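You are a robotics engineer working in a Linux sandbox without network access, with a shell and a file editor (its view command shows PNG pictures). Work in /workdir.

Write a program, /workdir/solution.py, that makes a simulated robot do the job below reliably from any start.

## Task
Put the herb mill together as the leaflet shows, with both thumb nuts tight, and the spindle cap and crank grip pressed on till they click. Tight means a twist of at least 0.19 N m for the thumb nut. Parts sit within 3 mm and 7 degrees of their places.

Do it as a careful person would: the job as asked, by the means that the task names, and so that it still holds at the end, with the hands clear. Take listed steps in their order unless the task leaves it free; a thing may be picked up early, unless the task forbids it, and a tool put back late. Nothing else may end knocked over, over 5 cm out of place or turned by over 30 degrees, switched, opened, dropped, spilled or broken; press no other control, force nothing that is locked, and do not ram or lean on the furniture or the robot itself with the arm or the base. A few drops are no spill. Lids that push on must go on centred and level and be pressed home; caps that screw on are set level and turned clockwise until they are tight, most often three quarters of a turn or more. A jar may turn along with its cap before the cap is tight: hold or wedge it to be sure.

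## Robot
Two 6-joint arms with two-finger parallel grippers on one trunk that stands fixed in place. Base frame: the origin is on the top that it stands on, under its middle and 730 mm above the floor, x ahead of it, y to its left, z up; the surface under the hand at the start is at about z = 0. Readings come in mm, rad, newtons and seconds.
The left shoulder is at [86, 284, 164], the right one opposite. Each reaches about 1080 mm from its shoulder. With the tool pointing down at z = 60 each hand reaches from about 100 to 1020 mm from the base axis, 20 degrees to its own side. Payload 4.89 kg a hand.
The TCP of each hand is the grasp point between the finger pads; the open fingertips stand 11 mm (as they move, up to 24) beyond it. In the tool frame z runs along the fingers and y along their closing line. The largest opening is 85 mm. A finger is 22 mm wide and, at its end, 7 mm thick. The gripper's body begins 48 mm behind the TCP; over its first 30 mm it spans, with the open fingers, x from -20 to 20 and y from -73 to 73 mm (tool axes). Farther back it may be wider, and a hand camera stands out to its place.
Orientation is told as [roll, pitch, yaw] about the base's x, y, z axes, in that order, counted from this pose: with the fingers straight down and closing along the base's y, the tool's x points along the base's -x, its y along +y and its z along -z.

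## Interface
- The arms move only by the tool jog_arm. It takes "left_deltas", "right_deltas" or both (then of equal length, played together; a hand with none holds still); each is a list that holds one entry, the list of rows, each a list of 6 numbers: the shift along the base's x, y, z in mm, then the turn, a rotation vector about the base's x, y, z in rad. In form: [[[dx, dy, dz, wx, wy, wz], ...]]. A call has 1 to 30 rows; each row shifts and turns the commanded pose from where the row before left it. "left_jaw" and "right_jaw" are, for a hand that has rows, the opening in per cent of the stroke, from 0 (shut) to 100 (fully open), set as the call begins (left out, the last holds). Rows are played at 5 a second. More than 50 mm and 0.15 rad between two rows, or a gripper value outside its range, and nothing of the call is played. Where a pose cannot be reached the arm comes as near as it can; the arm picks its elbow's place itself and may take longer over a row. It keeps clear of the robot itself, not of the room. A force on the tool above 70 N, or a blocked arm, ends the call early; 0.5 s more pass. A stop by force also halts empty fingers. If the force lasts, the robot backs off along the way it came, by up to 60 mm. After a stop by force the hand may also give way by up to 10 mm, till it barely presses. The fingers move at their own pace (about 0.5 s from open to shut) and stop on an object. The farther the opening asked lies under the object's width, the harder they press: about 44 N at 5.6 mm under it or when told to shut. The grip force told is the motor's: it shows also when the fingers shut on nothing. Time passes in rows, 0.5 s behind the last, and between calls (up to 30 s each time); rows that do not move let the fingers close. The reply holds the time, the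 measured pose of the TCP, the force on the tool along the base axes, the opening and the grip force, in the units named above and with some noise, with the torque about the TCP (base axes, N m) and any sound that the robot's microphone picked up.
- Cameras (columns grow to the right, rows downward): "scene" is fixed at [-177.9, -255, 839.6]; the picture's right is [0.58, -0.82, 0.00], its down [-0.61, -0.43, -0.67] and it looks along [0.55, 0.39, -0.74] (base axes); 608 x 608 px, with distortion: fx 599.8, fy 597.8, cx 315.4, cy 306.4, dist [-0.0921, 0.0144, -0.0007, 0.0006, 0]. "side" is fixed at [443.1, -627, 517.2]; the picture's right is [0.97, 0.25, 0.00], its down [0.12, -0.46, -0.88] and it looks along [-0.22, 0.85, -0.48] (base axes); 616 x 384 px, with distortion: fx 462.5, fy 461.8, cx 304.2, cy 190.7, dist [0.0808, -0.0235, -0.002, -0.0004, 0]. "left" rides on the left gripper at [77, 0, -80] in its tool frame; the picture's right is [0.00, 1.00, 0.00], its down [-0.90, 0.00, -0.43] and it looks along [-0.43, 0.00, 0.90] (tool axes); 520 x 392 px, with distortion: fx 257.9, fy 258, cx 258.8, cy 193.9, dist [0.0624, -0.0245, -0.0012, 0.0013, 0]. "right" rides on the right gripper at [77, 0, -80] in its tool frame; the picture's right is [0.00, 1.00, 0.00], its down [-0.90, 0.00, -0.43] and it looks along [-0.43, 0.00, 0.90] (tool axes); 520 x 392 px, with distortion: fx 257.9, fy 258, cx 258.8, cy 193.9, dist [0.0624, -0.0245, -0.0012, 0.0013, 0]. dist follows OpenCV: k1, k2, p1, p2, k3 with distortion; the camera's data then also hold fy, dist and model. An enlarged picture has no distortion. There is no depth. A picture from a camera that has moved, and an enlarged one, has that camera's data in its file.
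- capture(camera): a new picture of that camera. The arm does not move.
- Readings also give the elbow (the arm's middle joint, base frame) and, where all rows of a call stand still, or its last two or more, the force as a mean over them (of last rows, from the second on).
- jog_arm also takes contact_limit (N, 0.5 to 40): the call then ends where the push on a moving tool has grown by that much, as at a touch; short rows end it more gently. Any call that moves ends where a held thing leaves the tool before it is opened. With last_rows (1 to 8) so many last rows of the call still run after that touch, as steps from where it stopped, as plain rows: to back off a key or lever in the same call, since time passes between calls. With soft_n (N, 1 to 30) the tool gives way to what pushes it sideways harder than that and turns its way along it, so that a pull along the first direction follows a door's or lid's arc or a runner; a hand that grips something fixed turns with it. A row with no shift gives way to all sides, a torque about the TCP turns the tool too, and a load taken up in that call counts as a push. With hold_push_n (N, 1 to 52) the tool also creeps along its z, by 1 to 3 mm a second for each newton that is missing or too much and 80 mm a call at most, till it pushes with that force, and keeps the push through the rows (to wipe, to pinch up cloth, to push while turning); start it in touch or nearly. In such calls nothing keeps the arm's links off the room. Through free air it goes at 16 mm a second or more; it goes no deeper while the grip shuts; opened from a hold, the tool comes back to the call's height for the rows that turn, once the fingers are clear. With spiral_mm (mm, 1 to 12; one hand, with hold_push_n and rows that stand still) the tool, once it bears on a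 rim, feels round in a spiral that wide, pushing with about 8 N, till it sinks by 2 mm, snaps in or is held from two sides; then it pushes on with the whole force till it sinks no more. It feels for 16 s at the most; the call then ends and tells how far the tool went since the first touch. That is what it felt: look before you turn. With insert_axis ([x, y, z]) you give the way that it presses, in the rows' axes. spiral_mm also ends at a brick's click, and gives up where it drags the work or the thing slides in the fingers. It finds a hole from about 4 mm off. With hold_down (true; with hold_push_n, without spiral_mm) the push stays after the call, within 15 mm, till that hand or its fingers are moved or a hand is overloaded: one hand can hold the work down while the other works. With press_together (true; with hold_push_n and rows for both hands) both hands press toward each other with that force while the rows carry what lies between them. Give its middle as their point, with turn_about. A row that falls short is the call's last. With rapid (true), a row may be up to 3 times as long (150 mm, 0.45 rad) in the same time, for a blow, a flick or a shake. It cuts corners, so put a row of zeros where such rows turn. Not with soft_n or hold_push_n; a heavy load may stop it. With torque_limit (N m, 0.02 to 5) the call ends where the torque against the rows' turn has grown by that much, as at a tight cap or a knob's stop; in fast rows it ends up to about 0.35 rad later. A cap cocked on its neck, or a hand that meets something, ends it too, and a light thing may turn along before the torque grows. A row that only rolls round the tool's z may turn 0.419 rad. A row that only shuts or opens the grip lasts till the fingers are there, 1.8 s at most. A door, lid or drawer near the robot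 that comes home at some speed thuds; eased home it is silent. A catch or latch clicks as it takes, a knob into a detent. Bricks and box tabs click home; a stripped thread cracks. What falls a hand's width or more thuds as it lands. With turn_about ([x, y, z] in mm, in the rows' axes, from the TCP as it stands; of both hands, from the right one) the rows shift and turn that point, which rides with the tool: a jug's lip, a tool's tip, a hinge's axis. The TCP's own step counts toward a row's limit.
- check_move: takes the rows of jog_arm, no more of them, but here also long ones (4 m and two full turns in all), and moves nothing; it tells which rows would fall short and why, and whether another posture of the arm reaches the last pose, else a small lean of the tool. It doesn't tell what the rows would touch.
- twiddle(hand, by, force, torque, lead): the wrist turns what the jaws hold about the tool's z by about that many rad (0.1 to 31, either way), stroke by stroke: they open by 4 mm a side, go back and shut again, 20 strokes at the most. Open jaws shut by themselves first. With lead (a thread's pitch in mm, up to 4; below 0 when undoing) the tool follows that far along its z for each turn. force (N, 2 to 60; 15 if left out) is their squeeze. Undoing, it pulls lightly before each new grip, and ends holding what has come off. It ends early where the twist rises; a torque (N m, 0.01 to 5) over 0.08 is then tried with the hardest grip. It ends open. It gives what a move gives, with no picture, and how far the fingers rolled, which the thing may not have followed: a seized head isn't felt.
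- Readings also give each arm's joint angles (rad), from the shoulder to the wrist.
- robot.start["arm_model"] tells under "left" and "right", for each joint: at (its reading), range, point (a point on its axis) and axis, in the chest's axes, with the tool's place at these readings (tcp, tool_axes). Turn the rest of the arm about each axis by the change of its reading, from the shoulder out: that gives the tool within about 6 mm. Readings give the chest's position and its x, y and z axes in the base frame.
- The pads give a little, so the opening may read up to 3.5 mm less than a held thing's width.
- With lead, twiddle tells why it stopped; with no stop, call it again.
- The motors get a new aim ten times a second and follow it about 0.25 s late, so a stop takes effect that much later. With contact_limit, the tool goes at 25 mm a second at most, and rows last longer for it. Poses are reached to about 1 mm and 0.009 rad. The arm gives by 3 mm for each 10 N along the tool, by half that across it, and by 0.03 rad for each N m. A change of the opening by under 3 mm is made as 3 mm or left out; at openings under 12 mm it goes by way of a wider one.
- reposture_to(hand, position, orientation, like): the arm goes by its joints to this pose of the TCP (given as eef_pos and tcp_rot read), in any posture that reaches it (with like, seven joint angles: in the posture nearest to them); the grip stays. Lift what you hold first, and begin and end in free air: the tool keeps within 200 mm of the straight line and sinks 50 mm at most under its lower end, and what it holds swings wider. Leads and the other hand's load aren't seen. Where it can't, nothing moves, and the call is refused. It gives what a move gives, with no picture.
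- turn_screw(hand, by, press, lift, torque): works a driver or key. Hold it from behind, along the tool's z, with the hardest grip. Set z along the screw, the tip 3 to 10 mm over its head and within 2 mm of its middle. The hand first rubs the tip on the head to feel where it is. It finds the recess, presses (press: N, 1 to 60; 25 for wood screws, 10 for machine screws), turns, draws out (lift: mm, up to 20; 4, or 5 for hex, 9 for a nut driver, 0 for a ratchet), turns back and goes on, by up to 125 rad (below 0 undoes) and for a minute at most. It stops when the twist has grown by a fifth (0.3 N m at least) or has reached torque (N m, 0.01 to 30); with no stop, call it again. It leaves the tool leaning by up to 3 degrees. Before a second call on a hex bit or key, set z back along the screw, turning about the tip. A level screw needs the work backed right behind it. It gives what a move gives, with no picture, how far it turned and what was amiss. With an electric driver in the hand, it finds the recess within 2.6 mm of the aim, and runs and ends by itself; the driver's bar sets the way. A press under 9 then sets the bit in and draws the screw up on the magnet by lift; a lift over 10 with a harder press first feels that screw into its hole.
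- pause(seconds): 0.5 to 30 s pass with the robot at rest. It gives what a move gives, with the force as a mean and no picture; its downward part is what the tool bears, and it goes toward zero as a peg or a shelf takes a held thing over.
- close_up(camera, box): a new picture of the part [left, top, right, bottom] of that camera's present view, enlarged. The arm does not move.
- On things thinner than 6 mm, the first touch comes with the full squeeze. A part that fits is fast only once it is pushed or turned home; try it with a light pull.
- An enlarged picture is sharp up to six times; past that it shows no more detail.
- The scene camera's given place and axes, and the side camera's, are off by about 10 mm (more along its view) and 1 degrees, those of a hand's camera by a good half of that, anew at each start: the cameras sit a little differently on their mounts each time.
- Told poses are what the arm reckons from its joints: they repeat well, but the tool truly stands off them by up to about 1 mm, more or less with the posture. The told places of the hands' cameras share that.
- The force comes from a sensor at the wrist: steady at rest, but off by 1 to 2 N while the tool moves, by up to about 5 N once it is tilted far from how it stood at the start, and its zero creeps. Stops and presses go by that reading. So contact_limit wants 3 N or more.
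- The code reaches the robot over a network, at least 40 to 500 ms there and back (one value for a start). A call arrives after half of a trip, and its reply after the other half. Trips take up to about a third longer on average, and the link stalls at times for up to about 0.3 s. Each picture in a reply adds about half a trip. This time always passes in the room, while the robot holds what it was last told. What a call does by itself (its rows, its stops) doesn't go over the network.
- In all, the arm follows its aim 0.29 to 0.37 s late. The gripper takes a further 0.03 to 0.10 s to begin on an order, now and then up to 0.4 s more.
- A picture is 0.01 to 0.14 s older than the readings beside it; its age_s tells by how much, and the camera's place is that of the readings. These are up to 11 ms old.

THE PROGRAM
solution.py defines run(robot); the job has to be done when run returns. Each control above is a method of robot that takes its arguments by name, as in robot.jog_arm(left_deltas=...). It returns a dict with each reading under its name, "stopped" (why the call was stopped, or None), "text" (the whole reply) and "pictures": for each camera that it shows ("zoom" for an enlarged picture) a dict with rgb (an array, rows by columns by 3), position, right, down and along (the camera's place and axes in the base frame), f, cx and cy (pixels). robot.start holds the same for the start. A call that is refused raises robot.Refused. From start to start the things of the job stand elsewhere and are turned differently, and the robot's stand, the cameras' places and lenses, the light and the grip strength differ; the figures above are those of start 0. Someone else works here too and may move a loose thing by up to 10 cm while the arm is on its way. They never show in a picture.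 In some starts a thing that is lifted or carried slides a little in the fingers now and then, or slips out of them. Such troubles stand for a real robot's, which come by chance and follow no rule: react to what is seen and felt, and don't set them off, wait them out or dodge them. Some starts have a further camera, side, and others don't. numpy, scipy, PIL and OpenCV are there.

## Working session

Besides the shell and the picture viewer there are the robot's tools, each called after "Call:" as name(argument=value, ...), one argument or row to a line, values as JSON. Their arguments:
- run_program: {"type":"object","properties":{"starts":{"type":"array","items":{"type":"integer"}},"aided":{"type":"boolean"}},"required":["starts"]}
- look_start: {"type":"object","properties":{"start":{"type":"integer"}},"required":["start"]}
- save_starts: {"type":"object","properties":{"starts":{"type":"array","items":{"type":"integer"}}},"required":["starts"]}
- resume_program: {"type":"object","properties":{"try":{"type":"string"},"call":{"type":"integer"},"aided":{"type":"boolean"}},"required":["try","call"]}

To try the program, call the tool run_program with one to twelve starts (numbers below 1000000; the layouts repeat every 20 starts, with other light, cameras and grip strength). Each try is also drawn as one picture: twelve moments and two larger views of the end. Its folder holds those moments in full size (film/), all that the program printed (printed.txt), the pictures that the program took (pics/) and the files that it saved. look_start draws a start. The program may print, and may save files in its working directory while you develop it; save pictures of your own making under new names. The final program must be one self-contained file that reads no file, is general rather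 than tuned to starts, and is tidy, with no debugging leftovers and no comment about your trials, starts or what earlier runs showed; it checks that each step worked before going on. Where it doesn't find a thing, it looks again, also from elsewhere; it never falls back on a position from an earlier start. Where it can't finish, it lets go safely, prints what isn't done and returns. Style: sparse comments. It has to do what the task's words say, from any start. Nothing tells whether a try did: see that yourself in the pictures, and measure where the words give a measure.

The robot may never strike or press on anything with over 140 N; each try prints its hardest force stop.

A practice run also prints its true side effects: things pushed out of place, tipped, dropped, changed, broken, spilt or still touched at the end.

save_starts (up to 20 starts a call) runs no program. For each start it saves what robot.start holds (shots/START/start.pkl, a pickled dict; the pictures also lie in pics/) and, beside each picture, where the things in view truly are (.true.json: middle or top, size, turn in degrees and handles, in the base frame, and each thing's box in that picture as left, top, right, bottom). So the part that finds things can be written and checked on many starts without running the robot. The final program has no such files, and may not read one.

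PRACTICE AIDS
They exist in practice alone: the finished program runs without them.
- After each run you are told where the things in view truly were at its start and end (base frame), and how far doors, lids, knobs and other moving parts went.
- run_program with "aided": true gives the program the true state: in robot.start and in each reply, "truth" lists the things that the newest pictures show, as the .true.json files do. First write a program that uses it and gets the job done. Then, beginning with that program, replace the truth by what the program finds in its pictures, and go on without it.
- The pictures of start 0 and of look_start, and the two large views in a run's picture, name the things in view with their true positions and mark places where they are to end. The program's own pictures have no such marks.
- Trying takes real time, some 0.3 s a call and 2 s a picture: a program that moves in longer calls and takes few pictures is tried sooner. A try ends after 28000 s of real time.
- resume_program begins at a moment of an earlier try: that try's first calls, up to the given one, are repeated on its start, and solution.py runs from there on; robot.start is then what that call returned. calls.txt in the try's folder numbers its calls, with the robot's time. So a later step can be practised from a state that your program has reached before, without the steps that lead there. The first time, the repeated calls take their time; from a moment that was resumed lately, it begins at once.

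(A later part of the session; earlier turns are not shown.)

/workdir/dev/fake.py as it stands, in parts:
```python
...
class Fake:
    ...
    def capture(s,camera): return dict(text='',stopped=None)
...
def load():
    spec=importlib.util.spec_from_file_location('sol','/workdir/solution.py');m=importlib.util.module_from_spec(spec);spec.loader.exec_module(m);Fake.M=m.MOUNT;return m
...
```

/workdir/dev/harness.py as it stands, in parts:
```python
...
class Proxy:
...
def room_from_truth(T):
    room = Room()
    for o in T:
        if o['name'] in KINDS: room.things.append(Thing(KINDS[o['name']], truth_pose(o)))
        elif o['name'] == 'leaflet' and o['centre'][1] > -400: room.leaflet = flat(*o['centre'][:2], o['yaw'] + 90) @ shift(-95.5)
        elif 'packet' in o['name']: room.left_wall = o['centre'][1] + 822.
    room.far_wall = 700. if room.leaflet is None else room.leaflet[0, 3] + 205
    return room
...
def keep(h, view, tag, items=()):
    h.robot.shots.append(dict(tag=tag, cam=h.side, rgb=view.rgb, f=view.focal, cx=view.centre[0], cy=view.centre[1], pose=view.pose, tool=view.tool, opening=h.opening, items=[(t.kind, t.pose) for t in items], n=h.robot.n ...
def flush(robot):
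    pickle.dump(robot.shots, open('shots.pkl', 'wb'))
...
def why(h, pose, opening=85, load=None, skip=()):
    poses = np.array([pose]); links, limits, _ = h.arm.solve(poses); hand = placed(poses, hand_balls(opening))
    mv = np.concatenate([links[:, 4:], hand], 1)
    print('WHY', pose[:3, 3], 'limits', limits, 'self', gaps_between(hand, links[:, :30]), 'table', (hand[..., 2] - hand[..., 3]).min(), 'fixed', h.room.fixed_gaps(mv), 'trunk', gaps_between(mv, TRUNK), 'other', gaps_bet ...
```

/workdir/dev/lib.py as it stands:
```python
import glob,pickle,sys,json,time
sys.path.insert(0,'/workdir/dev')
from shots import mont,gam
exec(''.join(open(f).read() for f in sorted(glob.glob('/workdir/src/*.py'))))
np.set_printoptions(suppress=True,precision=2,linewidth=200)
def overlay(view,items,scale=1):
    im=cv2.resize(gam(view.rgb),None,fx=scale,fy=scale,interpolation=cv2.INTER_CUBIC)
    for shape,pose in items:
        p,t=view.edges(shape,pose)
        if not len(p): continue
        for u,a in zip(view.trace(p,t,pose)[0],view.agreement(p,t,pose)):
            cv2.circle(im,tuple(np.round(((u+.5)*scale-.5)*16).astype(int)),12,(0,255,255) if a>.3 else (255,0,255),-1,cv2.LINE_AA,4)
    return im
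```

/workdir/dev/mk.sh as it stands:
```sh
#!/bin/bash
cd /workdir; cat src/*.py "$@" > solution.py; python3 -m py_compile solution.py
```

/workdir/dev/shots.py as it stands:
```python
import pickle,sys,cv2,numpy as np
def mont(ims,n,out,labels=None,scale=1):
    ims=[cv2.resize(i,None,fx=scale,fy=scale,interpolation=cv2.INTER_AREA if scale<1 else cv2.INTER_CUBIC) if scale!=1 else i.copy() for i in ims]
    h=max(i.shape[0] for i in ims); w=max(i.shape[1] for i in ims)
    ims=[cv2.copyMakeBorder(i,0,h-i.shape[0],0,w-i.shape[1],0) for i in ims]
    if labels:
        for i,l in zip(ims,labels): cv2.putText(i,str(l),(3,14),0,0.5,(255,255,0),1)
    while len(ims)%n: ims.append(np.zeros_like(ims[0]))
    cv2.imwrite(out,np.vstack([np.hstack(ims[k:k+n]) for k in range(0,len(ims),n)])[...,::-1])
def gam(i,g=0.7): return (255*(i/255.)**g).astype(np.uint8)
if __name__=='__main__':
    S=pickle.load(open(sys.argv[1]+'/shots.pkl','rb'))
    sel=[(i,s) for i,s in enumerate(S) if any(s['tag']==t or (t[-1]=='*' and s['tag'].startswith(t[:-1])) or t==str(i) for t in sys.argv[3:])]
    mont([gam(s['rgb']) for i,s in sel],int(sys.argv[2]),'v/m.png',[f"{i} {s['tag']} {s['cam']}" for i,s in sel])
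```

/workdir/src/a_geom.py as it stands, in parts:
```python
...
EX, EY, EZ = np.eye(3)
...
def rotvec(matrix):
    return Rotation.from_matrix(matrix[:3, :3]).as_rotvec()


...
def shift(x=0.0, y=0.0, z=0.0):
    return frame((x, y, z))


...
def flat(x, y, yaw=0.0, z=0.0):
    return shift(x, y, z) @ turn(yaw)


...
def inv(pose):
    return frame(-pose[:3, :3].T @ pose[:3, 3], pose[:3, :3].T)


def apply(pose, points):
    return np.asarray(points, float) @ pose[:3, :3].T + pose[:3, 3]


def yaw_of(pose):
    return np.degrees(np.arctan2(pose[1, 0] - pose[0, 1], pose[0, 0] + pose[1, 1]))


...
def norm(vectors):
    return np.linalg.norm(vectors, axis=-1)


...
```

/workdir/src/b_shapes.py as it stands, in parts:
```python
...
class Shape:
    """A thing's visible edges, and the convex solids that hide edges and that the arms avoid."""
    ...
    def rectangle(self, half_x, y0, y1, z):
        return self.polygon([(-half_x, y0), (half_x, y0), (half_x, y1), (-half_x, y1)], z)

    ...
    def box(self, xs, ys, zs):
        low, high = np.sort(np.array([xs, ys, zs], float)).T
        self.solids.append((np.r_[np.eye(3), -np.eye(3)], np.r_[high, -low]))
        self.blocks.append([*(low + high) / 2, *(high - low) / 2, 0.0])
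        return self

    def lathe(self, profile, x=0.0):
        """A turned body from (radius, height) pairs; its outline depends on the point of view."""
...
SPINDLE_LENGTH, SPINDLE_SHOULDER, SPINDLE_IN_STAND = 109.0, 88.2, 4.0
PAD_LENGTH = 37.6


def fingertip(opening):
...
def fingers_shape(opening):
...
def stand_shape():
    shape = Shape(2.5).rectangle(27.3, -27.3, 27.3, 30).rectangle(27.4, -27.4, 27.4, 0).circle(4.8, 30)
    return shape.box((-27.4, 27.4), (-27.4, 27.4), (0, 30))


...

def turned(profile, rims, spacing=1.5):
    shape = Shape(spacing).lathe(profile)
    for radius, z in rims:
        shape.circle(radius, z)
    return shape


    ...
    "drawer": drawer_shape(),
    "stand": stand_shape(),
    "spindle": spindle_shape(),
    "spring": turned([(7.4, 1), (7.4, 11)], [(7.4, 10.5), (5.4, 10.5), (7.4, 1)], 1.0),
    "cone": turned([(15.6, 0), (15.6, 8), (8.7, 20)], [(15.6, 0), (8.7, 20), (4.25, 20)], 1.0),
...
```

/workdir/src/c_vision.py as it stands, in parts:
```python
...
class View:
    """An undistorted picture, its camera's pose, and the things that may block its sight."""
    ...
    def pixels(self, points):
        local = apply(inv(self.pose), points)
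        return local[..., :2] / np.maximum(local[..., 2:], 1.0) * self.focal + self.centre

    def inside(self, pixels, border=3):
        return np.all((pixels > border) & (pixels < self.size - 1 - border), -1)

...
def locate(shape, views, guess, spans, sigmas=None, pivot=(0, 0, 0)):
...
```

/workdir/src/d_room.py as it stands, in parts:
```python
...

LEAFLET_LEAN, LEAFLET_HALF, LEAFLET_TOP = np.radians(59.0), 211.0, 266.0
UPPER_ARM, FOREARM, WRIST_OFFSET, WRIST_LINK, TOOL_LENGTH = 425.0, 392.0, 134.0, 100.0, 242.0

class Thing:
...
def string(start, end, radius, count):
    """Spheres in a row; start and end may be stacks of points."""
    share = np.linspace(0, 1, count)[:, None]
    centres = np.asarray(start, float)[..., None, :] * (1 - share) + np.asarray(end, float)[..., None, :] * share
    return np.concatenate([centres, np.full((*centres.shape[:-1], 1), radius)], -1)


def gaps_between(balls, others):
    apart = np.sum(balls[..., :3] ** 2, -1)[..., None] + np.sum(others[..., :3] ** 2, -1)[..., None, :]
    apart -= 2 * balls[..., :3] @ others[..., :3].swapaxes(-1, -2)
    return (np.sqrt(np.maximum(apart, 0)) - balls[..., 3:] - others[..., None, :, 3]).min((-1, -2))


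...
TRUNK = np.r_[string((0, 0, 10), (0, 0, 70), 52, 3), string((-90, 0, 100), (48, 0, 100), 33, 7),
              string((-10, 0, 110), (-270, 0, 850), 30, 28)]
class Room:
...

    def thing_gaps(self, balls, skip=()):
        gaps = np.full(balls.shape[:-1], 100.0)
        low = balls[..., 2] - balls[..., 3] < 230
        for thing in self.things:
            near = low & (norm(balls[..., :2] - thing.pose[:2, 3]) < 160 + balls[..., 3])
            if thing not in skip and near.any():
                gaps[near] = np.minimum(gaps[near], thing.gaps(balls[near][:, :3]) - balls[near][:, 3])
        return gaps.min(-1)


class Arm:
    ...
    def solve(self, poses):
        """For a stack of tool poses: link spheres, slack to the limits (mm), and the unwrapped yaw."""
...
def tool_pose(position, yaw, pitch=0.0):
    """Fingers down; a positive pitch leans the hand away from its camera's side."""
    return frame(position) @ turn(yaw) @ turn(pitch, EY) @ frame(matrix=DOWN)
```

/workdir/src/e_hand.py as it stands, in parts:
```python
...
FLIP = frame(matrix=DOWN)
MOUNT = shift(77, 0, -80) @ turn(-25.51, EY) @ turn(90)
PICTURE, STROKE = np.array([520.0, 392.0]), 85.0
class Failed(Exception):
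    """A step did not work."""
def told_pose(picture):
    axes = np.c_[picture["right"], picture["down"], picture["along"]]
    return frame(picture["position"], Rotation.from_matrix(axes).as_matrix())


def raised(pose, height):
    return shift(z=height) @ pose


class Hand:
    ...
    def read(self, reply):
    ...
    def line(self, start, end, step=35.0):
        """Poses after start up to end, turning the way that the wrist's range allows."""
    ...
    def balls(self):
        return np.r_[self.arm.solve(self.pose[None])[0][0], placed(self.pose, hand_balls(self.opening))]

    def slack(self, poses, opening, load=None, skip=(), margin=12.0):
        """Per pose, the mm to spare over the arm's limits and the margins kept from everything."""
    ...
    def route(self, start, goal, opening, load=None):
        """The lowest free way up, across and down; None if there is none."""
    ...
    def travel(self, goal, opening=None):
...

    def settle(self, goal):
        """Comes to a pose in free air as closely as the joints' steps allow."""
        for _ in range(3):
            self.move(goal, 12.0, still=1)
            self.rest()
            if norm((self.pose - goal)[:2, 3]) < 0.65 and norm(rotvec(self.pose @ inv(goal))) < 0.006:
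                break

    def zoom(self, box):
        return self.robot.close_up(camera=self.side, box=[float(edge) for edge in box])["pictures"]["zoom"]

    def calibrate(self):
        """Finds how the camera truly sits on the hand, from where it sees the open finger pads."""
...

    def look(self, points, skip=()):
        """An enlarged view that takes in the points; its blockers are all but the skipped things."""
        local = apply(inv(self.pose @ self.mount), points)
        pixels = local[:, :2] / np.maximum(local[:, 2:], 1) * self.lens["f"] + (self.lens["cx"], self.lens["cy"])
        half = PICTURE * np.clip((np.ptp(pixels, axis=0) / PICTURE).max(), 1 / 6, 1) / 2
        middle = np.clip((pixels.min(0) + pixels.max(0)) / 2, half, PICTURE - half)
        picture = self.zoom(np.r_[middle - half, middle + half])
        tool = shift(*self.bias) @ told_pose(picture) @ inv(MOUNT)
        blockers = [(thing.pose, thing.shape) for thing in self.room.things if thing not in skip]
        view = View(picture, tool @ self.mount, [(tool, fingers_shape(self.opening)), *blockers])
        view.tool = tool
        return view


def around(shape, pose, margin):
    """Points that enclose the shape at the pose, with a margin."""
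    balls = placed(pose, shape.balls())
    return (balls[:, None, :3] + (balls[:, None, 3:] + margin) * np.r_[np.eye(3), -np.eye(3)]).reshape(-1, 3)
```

View /workdir/v/m.png

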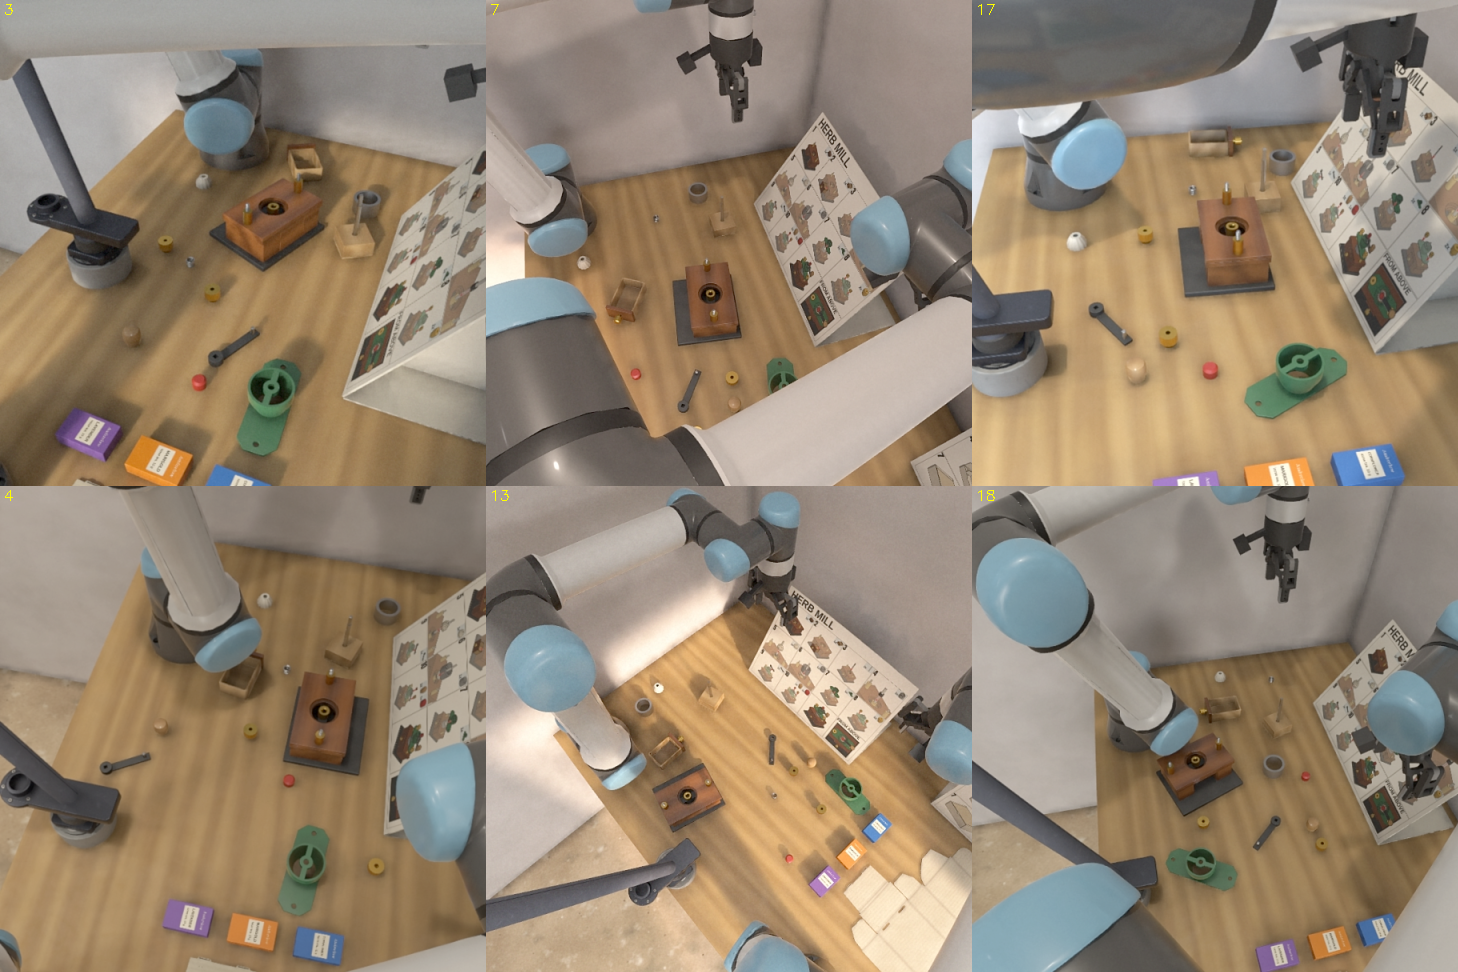

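```bash
cd /workdir && cat > dev/starts.py <<'E'
from lib import *
def und(p):
    K=np.array([[p['f'],0,p['cx']],[0,p.get('fy',p['f']),p['cy']],[0,0,1]]);K2=K.copy();K2[1,1]=p['f']
    return dict(p,rgb=cv2.undistort(p['rgb'],K,np.array(p['dist']),None,K2) if 'dist' in p else p['rgb'])
def start(n): return pickle.load(open(f'/workdir/shots/{n}/start.pkl','rb'))
def truth(n):
    T={}
    for f in glob.glob(f'/workdir/shots/{n}/pics/*.true.json'):
        for o in json.load(open(f))['things']: T[(o['name'],tuple(o['centre']))]=o
    return list(T.values())
def sview(n,cam):
    p=und(start(n)['pictures'][cam]);P=told_pose(p)
    return View(p,P,[(P@inv(MOUNT),fingers_shape(85))] if cam in('left','right') else [])
exec(open('/workdir/dev/harness.py').read())
E
cat > /tmp/t.py <<'E'
import sys;sys.path.insert(0,'/workdir/dev')
from starts import *
ims=[]
for n,cam in ((6,'left'),(7,'left'),(13,'scene'),(9,'left')):
    r=room_from_truth(truth(n));v=sview(n,cam)
    S,Y=np.meshgrid(np.arange(340,-30,-.8),np.arange(240,-240,-.8),indexing='ij')
    P=apply(r.leaflet,np.stack([S*np.cos(LEAFLET_LEAN),Y,S*np.sin(LEAFLET_LEAN)],-1))
    im=gam(cv2.remap(v.rgb,v.pixels(P).astype(np.float32),None,cv2.INTER_CUBIC))
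    for s in range(0,340,50): cv2.putText(im,f'-{s}',(0,int((340-s)/.8)+4),0,.4,(0,255,255),1)
    for y in range(-200,201,100): cv2.line(im,(int((240-y)/.8),440),(int((240-y)/.8),460),(0,255,255),1)
    ims.append(im)
mont(ims,2,'/workdir/v/m.png')
E
python3 /tmp/t.py
```

```text
(no output)
```

View /workdir/v/m.png

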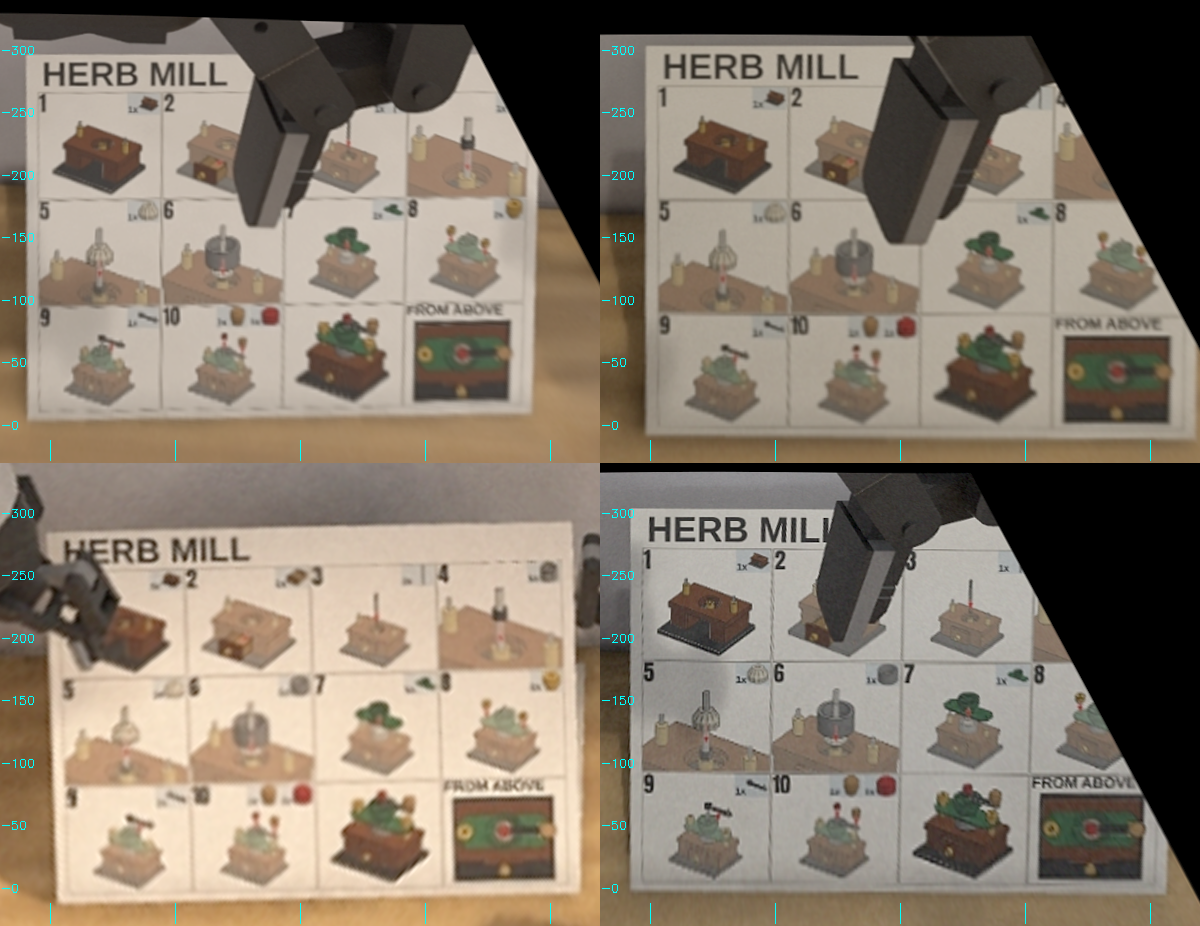

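```bash
cd /workdir && python3 - <<'E'
import sys;sys.path.insert(0,'/workdir/dev')
from starts import *
for o in truth(0):
    if 'packet' in o['name'] or 'leaflet' in o['name']: print({k:v for k,v in o.items() if k!='box'})
print(sorted({o['name'] for n in range(20) for o in truth(n)}))
s=open('src/b_shapes.py').read()
s=s.replace('''def turned(profile''','''def leaflet_shape():
    """The card's border and ruled lines; its origin is the middle of its lower edge."""
    shape, up = Shape(7.0), np.array([np.cos(LEAFLET_LEAN), 0, np.sin(LEAFLET_LEAN)])
    for height in (0, 93, 178, 263, 300):
        shape.line(height * up - 205 * EY, height * up + 205 * EY)
    for y in (-210, -100.5, 0, 100.5, 210):
        shape.line(y * EY, y * EY + 263 * up)
    return shape


def turned(profile''')
s=s.replace("PAD_LENGTH = 37.6\n","PAD_LENGTH = 37.6\nLEAFLET_LEAN, LEAFLET_HALF, LEAFLET_TOP = np.radians(59.0), 211.0, 266.0\n")
open('src/b_shapes.py','w').write(s)
s=open('src/d_room.py').read()
s=s.replace("LEAFLET_LEAN, LEAFLET_HALF, LEAFLET_TOP = np.radians(59.0), 211.0, 266.0\n","")
open('src/d_room.py','w').write(s)
E
cat > src/f_survey.py <<'E'
# ---------------------------------------------------------------- finding things


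def overhead(view, height, xs, ys):
    """The picture as a map of the level plane at that height, and where that map is valid."""
    points = np.stack([*np.meshgrid(xs, ys), np.full((len(ys), len(xs)), height)], -1)
    pixels = view.pixels(points).astype(np.float32)
    return cv2.remap(view.image, pixels, None, cv2.INTER_LINEAR, borderMode=cv2.BORDER_REPLICATE), view.inside(pixels)


def table_ends(view):
    """How far the wooden top is seen to reach, ahead and to the left."""
    xs = ys = np.arange(0.0, 1000.0, 2.0)
    image, valid = overhead(view, 0.0, xs, ys)
    warmth = np.clip(100 * np.log((image[..., 0] + 6) / (image[..., 2] + 6)) + 50, 0, 255).astype(np.uint8)
    level = cv2.threshold(warmth[valid], 0, 255, cv2.THRESH_OTSU)[0]
    wood = cv2.morphologyEx((valid & (warmth > level)).astype(np.uint8), cv2.MORPH_OPEN, np.ones((9, 9)))
    _, labels, sizes, _ = cv2.connectedComponentsWithStats(wood)
    rows, columns = np.nonzero(labels == 1 + np.argmax(sizes[1:, cv2.CC_STAT_AREA]))
    return xs[np.sort(columns)[-120]], ys[np.sort(rows)[-300]]


def find_leaflet(views, far_wall):
    shape = leaflet_shape()
    fits = [locate(shape, views, flat(far_wall - 200, y), [70, 90, 0, 0, 0, 10], [70, 90, 8, 0, 1, 10])
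            for y in (-80, 80, 240)]
    pose, quality = max(fits, key=lambda fit: fit[1])
    return flat(*pose[:2, 3], yaw_of(pose)), quality
E
cat > /tmp/t.py <<'E'
import sys;sys.path.insert(0,'/workdir/dev')
from starts import *
for n in range(20):
    r=room_from_truth(truth(n));v=[sview(n,c) for c in('left','right')]
    t=time.time();fx,ly=table_ends(v[0]);p,q=find_leaflet(v,fx)
    print(n,fx,ly,r.left_wall,'leaf',(p-r.leaflet)[:2,3],round(yaw_of(p)-yaw_of(r.leaflet),1),round(q,2),'gap',round(fx-r.leaflet[0,3]),round(time.time()-t,1))
E
python3 /tmp/t.py
```

```text
{'name': 'leaflet', 'centre': [613.0, 169.0, 133.0], 'size': [420.0, 193.0, 265.0], 'yaw': -91.0, 'tilt': 0, 'foot_top_z': [0.0, 265.0]}
{'name': 'cornflower tea packet', 'centre': [460.0, -222.0, 10.0], 'size': [42.0, 70.0, 20.0], 'yaw': -90.0, 'tilt': 0, 'foot_top_z': [0.0, 20.0]}
{'name': 'marigold tea packet', 'centre': [360.0, -222.0, 10.0], 'size': [42.0, 70.0, 20.0], 'yaw': -90.0, 'tilt': 0, 'foot_top_z': [0.0, 20.0]}
['burr spring', 'catch drawer', 'cone burr', 'cornflower tea packet', 'crank', 'crank grip', 'cream mailer left lid wing', 'hopper', 'leaflet', 'marigold tea packet', 'mill housing', 'ring burr', 'spindle', 'spindle cap', 'spindle stand', 'thumb nut']
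0 744.0 584.0 600.0 leaf [ 3.24 -0.59] -0.4 0.64 gap 226 0.9
1 738.0 538.0 550.0 leaf [-2.49  8.33] -0.1 0.61 gap 208 0.9
2 744.0 542.0 550.0 leaf [ 0.5  -5.55] 0.1 0.66 gap 212 0.9
3 648.0 548.0 540.0 leaf [-1.1  -2.29] -0.1 0.6 gap 210 1.5
4 696.0 696.0 700.0 leaf [ 0.35 -3.5 ] 2.2 0.54 gap 214 0.9
5 748.0 536.0 550.0 leaf [-1.64 -3.24] 1.4 0.49 gap 220 1.2
6 742.0 596.0 600.0 leaf [5.69 9.32] 0.7 0.67 gap 218 0.9
7 740.0 538.0 550.0 leaf [ 8.63 -8.03] 0.8 0.51 gap 204 1.4
8 738.0 542.0 550.0 leaf [ 0.92 -8.06] 0.7 0.55 gap 218 1.3
9 742.0 548.0 550.0 leaf [-6.3   7.86] -1.8 0.47 gap 204 0.9
10 746.0 532.0 550.0 leaf [ 0.94 -0.88] -0.1 0.63 gap 211 1.3
11 756.0 548.0 550.0 leaf [  6.56 -11.16] 0.7 0.45 gap 241 1.2
12 754.0 544.0 550.0 leaf [ 2.14 -5.1 ] 0.5 0.57 gap 214 1.0
13 744.0 538.0 550.0 leaf [ 1.79 -1.37] -0.3 0.59 gap 208 1.0
14 740.0 534.0 550.0 leaf [ 6.29 -6.6 ] 1.8 0.65 gap 206 0.8
15 738.0 538.0 550.0 leaf [-4.94  0.14] 0.1 0.6 gap 201 0.8
16 748.0 588.0 600.0 leaf [2.2  9.07] 0.9 0.46 gap 218 0.9
17 696.0 594.0 600.0 leaf [ 4.1  -0.19] 1.6 0.65 gap 219 0.8
18 744.0 642.0 650.0 leaf [0.07 1.64] 1.1 0.68 gap 206 0.7
19 744.0 644.0 650.0 leaf [-1.34  0.48] 0.2 0.6 gap 206 0.8
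```

```bash
cd /workdir && python3 - <<'E'
s=open('src/b_shapes.py').read()
s=s.replace('''    "stand": stand_shape(),''','''    "stand": stand_shape(),
    "packet": Shape(2.5).rectangle(21, -35, 35, 20).rectangle(21, -35, 35, 0).box((-21, 21), (-35, 35), (0, 20)),
    "mount": Shape().lathe([(52, 0), (52, 45), (38, 46), (38, 92)]).box((-115, 72), (-28, 28), (90, 114)),''')
open('src/b_shapes.py','w').write(s)
s=open('src/d_room.py').read()
a=s.index('TRUNK = ');b=s.index('    def thing_gaps')
s=s[:a]+'''MOUNTING, POLE = Thing("mount", np.eye(4)), string((-10, 0, 130), (-270, 0, 850), 30, 28)


class Room:
    def __init__(self):
        self.left_wall, self.far_wall, self.leaflet, self.things = None, None, None, []

    def fixed_gaps(self, balls):
        """Distances of spheres from the walls, the leaflet and the trunk, least for each pose."""
        centres, radii = balls[..., :3], balls[..., 3]
        x, y, z = np.moveaxis(apply(inv(self.leaflet), centres), -1, 0)
        face = np.maximum(z * np.cos(LEAFLET_LEAN) - x * np.sin(LEAFLET_LEAN), z - LEAFLET_TOP)
        beside = np.abs(y) - LEAFLET_HALF
        gaps = np.min([np.where((face > 0) & (beside > 0), np.hypot(face, beside), np.maximum(face, beside)),
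                       self.left_wall - centres[..., 1], self.far_wall - centres[..., 0]], 0)
        near = norm(centres - (0, 0, 80)) < 220
        gaps[near] = np.minimum(gaps[near], MOUNTING.gaps(centres[near]))
        return np.minimum((gaps - radii).min(-1), gaps_between(balls, POLE))

'''+s[b:]
open('src/d_room.py','w').write(s)
s=open('src/e_hand.py').read()
s=s.replace('''    def settle(self, goal):''','''    def travel_to_first(self, poses, opening=None):
        """Travels to the first of the poses that has room about it and a free way to it."""
        load = (self.load, self.grasp) if self.load else None
        width = self.opening if opening is None else opening
        for first in range(0, len(poses), 48):
            batch = poses[first:first + 48]
            for index in np.flatnonzero(self.slack(batch, width, load) > 0)[:3]:
                if self.route(self.aim, batch[index], width, load):
                    return self.travel(batch[index], opening)
        raise Failed(f"the {self.side} hand finds no place to look from")

    def settle(self, goal):''')
s=s.replace('''    def look(self, points, skip=()):''','''    def view(self, picture, skip=()):
        tool = shift(*self.bias) @ told_pose(picture) @ inv(MOUNT)
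        blockers = [(thing.pose, thing.shape) for thing in self.room.things if thing not in skip]
        view = View(picture, tool @ self.mount, [(tool, fingers_shape(self.opening)), *blockers])
        view.tool = tool
        return view

    def panorama(self, tiles=2):
        """The whole field of view, put together from enlarged tiles."""
        size = PICTURE / tiles
        rows = [[self.zoom(np.r_[size * (x, y), size * (x + 1, y + 1)]) for x in range(tiles)] for y in range(tiles)]
        return self.view({**rows[0][0], "rgb": np.vstack([np.hstack([tile["rgb"] for tile in row]) for row in rows])})

    def look(self, points, skip=()):''')
a=s.index('        picture = self.zoom(np.r_[middle - half');b=s.index('\n\ndef around')
s=s[:a]+'        return self.view(self.zoom(np.r_[middle - half, middle + half]), skip)\n'+s[b:]
s+='''def camera_at(position, yaw, pitch=0.0):
    """The tool pose that puts the hand's camera at this position."""
    return tool_pose(position, yaw, pitch) @ shift(*-MOUNT[:3, 3])


'''
open('src/e_hand.py','w').write(s)
s=open('dev/harness.py').read()
s=s.replace("gaps_between(mv, TRUNK)","(MOUNTING.gaps(mv[0,:,:3])-mv[0,:,3]).min()")
s=s.replace("    room = Room()\n    for o in T:","    room = Room(); room.left_wall = 550.; room.leaflet = flat(530, 100)\n    for o in T:")
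open('dev/harness.py','w').write(s)
E
cat > dev/s1.py <<'E'
def run(robot):
    robot = Proxy(robot); room = Room(); T = robot.truth
    L, R = hands = [Hand(robot, s, room) for s in ('left', 'right')]
    L.other, R.other = R, L
    try:
        q = L.calibrate(), R.calibrate()
        views = [h.panorama(1) for h in hands]
        room.far_wall, room.left_wall = table_ends(views[0])
        room.leaflet, ql = find_leaflet(views, room.far_wall)
        print(np.round(q, 2), room.far_wall, room.left_wall, room.leaflet[:2, 3], round(ql, 2))
        R.travel(tool_pose((360, -420, 380), 0))
        for y in (room.left_wall - 200, (room.left_wall - 280) / 2, -80):
            L.travel_to_first([camera_at((x, y, 390), yaw, 25) for x in (330, 300) for yaw in (-90, -60, 90, 60, 0)])
            v = L.panorama(); keep(L, v, 'survey'); print(L.pose[:3, 3], round(yaw_of(L.pose @ FLIP)))
        robot.capture(camera='scene'); pickle.dump((T + robot.truth, room.far_wall, room.left_wall, room.leaflet), open('truth.pkl', 'wb'))
        if CHECK:
            out = []; rng = np.random.default_rng(0)
            L.travel(tool_pose((330, 100, 250), 0))
            while len(out) < 150:
                c = (0, 0) if len(out) % 2 else (60, 420)
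                p = tool_pose((c[0] + rng.uniform(-10, 220), c[1] + rng.uniform(-190, 140), 25), rng.uniform(-180, 180), rng.choice([0, 0, 20, -20, 35, -35]))
                o = L.slack([p], 85)[0]
                if not -30 < o < 25 or L.arm.solve(p[None])[1][0] < -10: continue
                path = L.line(L.aim, raised(p, 200), 1000)[[0, -1]]; path = np.r_[L.line(L.aim, raised(p, 200), 1000)[2::3], [raised(p, 200), raised(p, 100), p]]
                a, rows = L.aim, []
                for b in path: rows.append(np.r_[b[:3, 3] - a[:3, 3], rotvec(b @ inv(a))].tolist()); a = b
                r = robot.check_move(left_deltas=[rows]); out.append((p, o, {k: v for k, v in r.items() if k not in ('pictures', 'truth')}))
            pickle.dump(out, open('check.pkl', 'wb'))
    except Failed as e: print('FAILED', e)
    finally: flush(robot)
CHECK = True
E
dev/mk.sh dev/harness.py dev/s1.py
```

```text
(no output)
```

Call:
run_program(
  starts=[3],
  aided=true,
)

```text
start 3: the program ran to its end; ended at 37 s after 174 calls; force stops 0; side effects: none; picture: runs/014_start3/film.png
truly, at the start (base frame, mm): mill housing middle [223.0, 192.0, 52.0], turned -113.0 degrees; catch drawer middle [218.0, 417.0, 19.0], turned -151.0 degrees; spindle middle [375.0, 211.0, 59.0], turned -59.0 degrees; burr spring middle [134.0, 64.0, 6.0], turned 173.0 degrees; cone burr middle [54.0, 283.0, 10.0], turned -97.0 degrees; ring burr middle [371.0, 322.0, 15.0], turned 95.0 degrees; hopper middle [352.0, -139.0, 21.0], turned -86.0 degrees; crank middle [271.0, -71.0, 10.0], turned 64.0 degrees; thumb nut middle [201.0, 7.0, 11.0], turned 23.0 degrees; thumb nut middle [78.0, 82.0, 11.0], turned 19.0 degrees; spindle cap middle [252.0, -146.0, 8.0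], turned -156.0 degrees; crank grip middle [131.0, -117.0, 16.0], turned 121.0 degrees; leaflet middle [534.0, 115.0, 133.0], turned -90.0 degrees; spindle stand middle [375.0, 211.0, 15.0], turned -59.0 degrees
truly, at the end (base frame, mm): mill housing middle [223.0, 192.0, 52.0], turned -113.0 degrees; catch drawer middle [218.0, 417.0, 19.0], turned -151.0 degrees; spindle middle [375.0, 211.0, 59.0], turned -59.0 degrees; burr spring middle [134.0, 64.0, 6.0], turned 173.0 degrees; cone burr middle [54.0, 283.0, 10.0], turned -97.0 degrees; ring burr middle [371.0, 322.0, 15.0], turned 95.0 degrees; hopper middle [352.0, -139.0, 21.0], turned -86.0 degrees; crank middle [271.0, -71.0, 10.0], turned 64.0 degrees; thumb nut middle [201.0, 7.0, 11.0], turned 23.0 degrees; thumb nut middle [78.0, 82.0, 11.0], turned 19.0 degrees; spindle cap middle [252.0, -146.0, 8.0], turned -156.0 degrees; crank grip middle [131.0, -117.0, 16.0], turned 121.0 degrees; leaflet middle [534.0, 115.0, 133.0], turned -90.0 degrees; spindle stand middle [375.0, 211.0, 15.0], turned -59.0 degrees; leaflet middle [581.0, -540.0, 148.0], turned -90.0 degrees; cream mailer left lid wing middle [397.0, -437.0, 2.0], turned to 0.0 degrees (shut 90.0, open 0.0)
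truly, parts that move: cream mailer left lid wing turns from 90 (shut) to 0 (open) degrees: 0 at the start, 0 to 0 on the way, 0 at the end; cream mailer lid turns from 90 (shut) to 0 (open) degrees: -0 at the start, -0 to -0 on the way, -0 at the end
[0.86 0.94] 644.0 542.0 [437.02 115.17] 0.75
[329.7 306.4 285.3] -90
[330.3  94.8 285.1] -90
[ 330.4 -115.7  284.6] -90
```

```bash
cd /workdir && python3 - <<'E'
import sys;sys.path.insert(0,'/workdir/dev')
from starts import *
out=pickle.load(open('runs/014_start3/check.pkl','rb'))
print(out[0][2])
import collections,re
c=collections.Counter()
for p,o,r in sorted(out,key=lambda x:x[1]):
    t=r['text']; ok='short' not in t and 'reach' not in t
    c[(int(o//5*5),'base' if p[1,3]>200 else 'mount',t[:25])]+=1
for k in sorted(c): print(k,c[k])
S=pickle.load(open('runs/014_start3/shots.pkl','rb'))
mont([gam(s['rgb']) for s in S],2,'v/m.png',None,0.75)
E
```

```text
{'stopped': None, 'text': 'every row is in reach', 'every row is in reach': ''}
(-30, 'base', 'left hand would fall shor') 2
(-30, 'mount', 'every row is in reach') 1
(-30, 'mount', 'left hand would fall shor') 5
(-25, 'base', 'every row is in reach') 2
(-25, 'base', 'left hand would fall shor') 1
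(-25, 'mount', 'every row is in reach') 2
(-25, 'mount', 'left hand would fall shor') 1
(-20, 'base', 'left hand would fall shor') 2
(-20, 'mount', 'every row is in reach') 2
(-20, 'mount', 'left hand would fall shor') 4
(-15, 'base', 'every row is in reach') 1
(-15, 'base', 'left hand would fall shor') 3
(-15, 'mount', 'every row is in reach') 3
(-10, 'base', 'every row is in reach') 3
(-10, 'base', 'left hand would fall shor') 7
(-10, 'mount', 'every row is in reach') 2
(-10, 'mount', 'left hand would fall shor') 2
(-5, 'base', 'every row is in reach') 3
(-5, 'base', 'left hand would fall shor') 7
(-5, 'mount', 'every row is in reach') 4
(-5, 'mount', 'left hand would fall shor') 3
(0, 'base', 'every row is in reach') 4
(0, 'base', 'left hand would fall shor') 7
(0, 'mount', 'every row is in reach') 6
(5, 'base', 'every row is in reach') 3
(5, 'base', 'left hand would fall shor') 1
(5, 'mount', 'every row is in reach') 5
(5, 'mount', 'left hand would fall shor') 1
(10, 'base', 'every row is in reach') 26
(10, 'base', 'left hand would fall shor') 1
(10, 'mount', 'every row is in reach') 23
(10, 'mount', 'left hand would fall shor') 1
(15, 'base', 'every row is in reach') 2
(15, 'mount', 'every row is in reach') 10
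```

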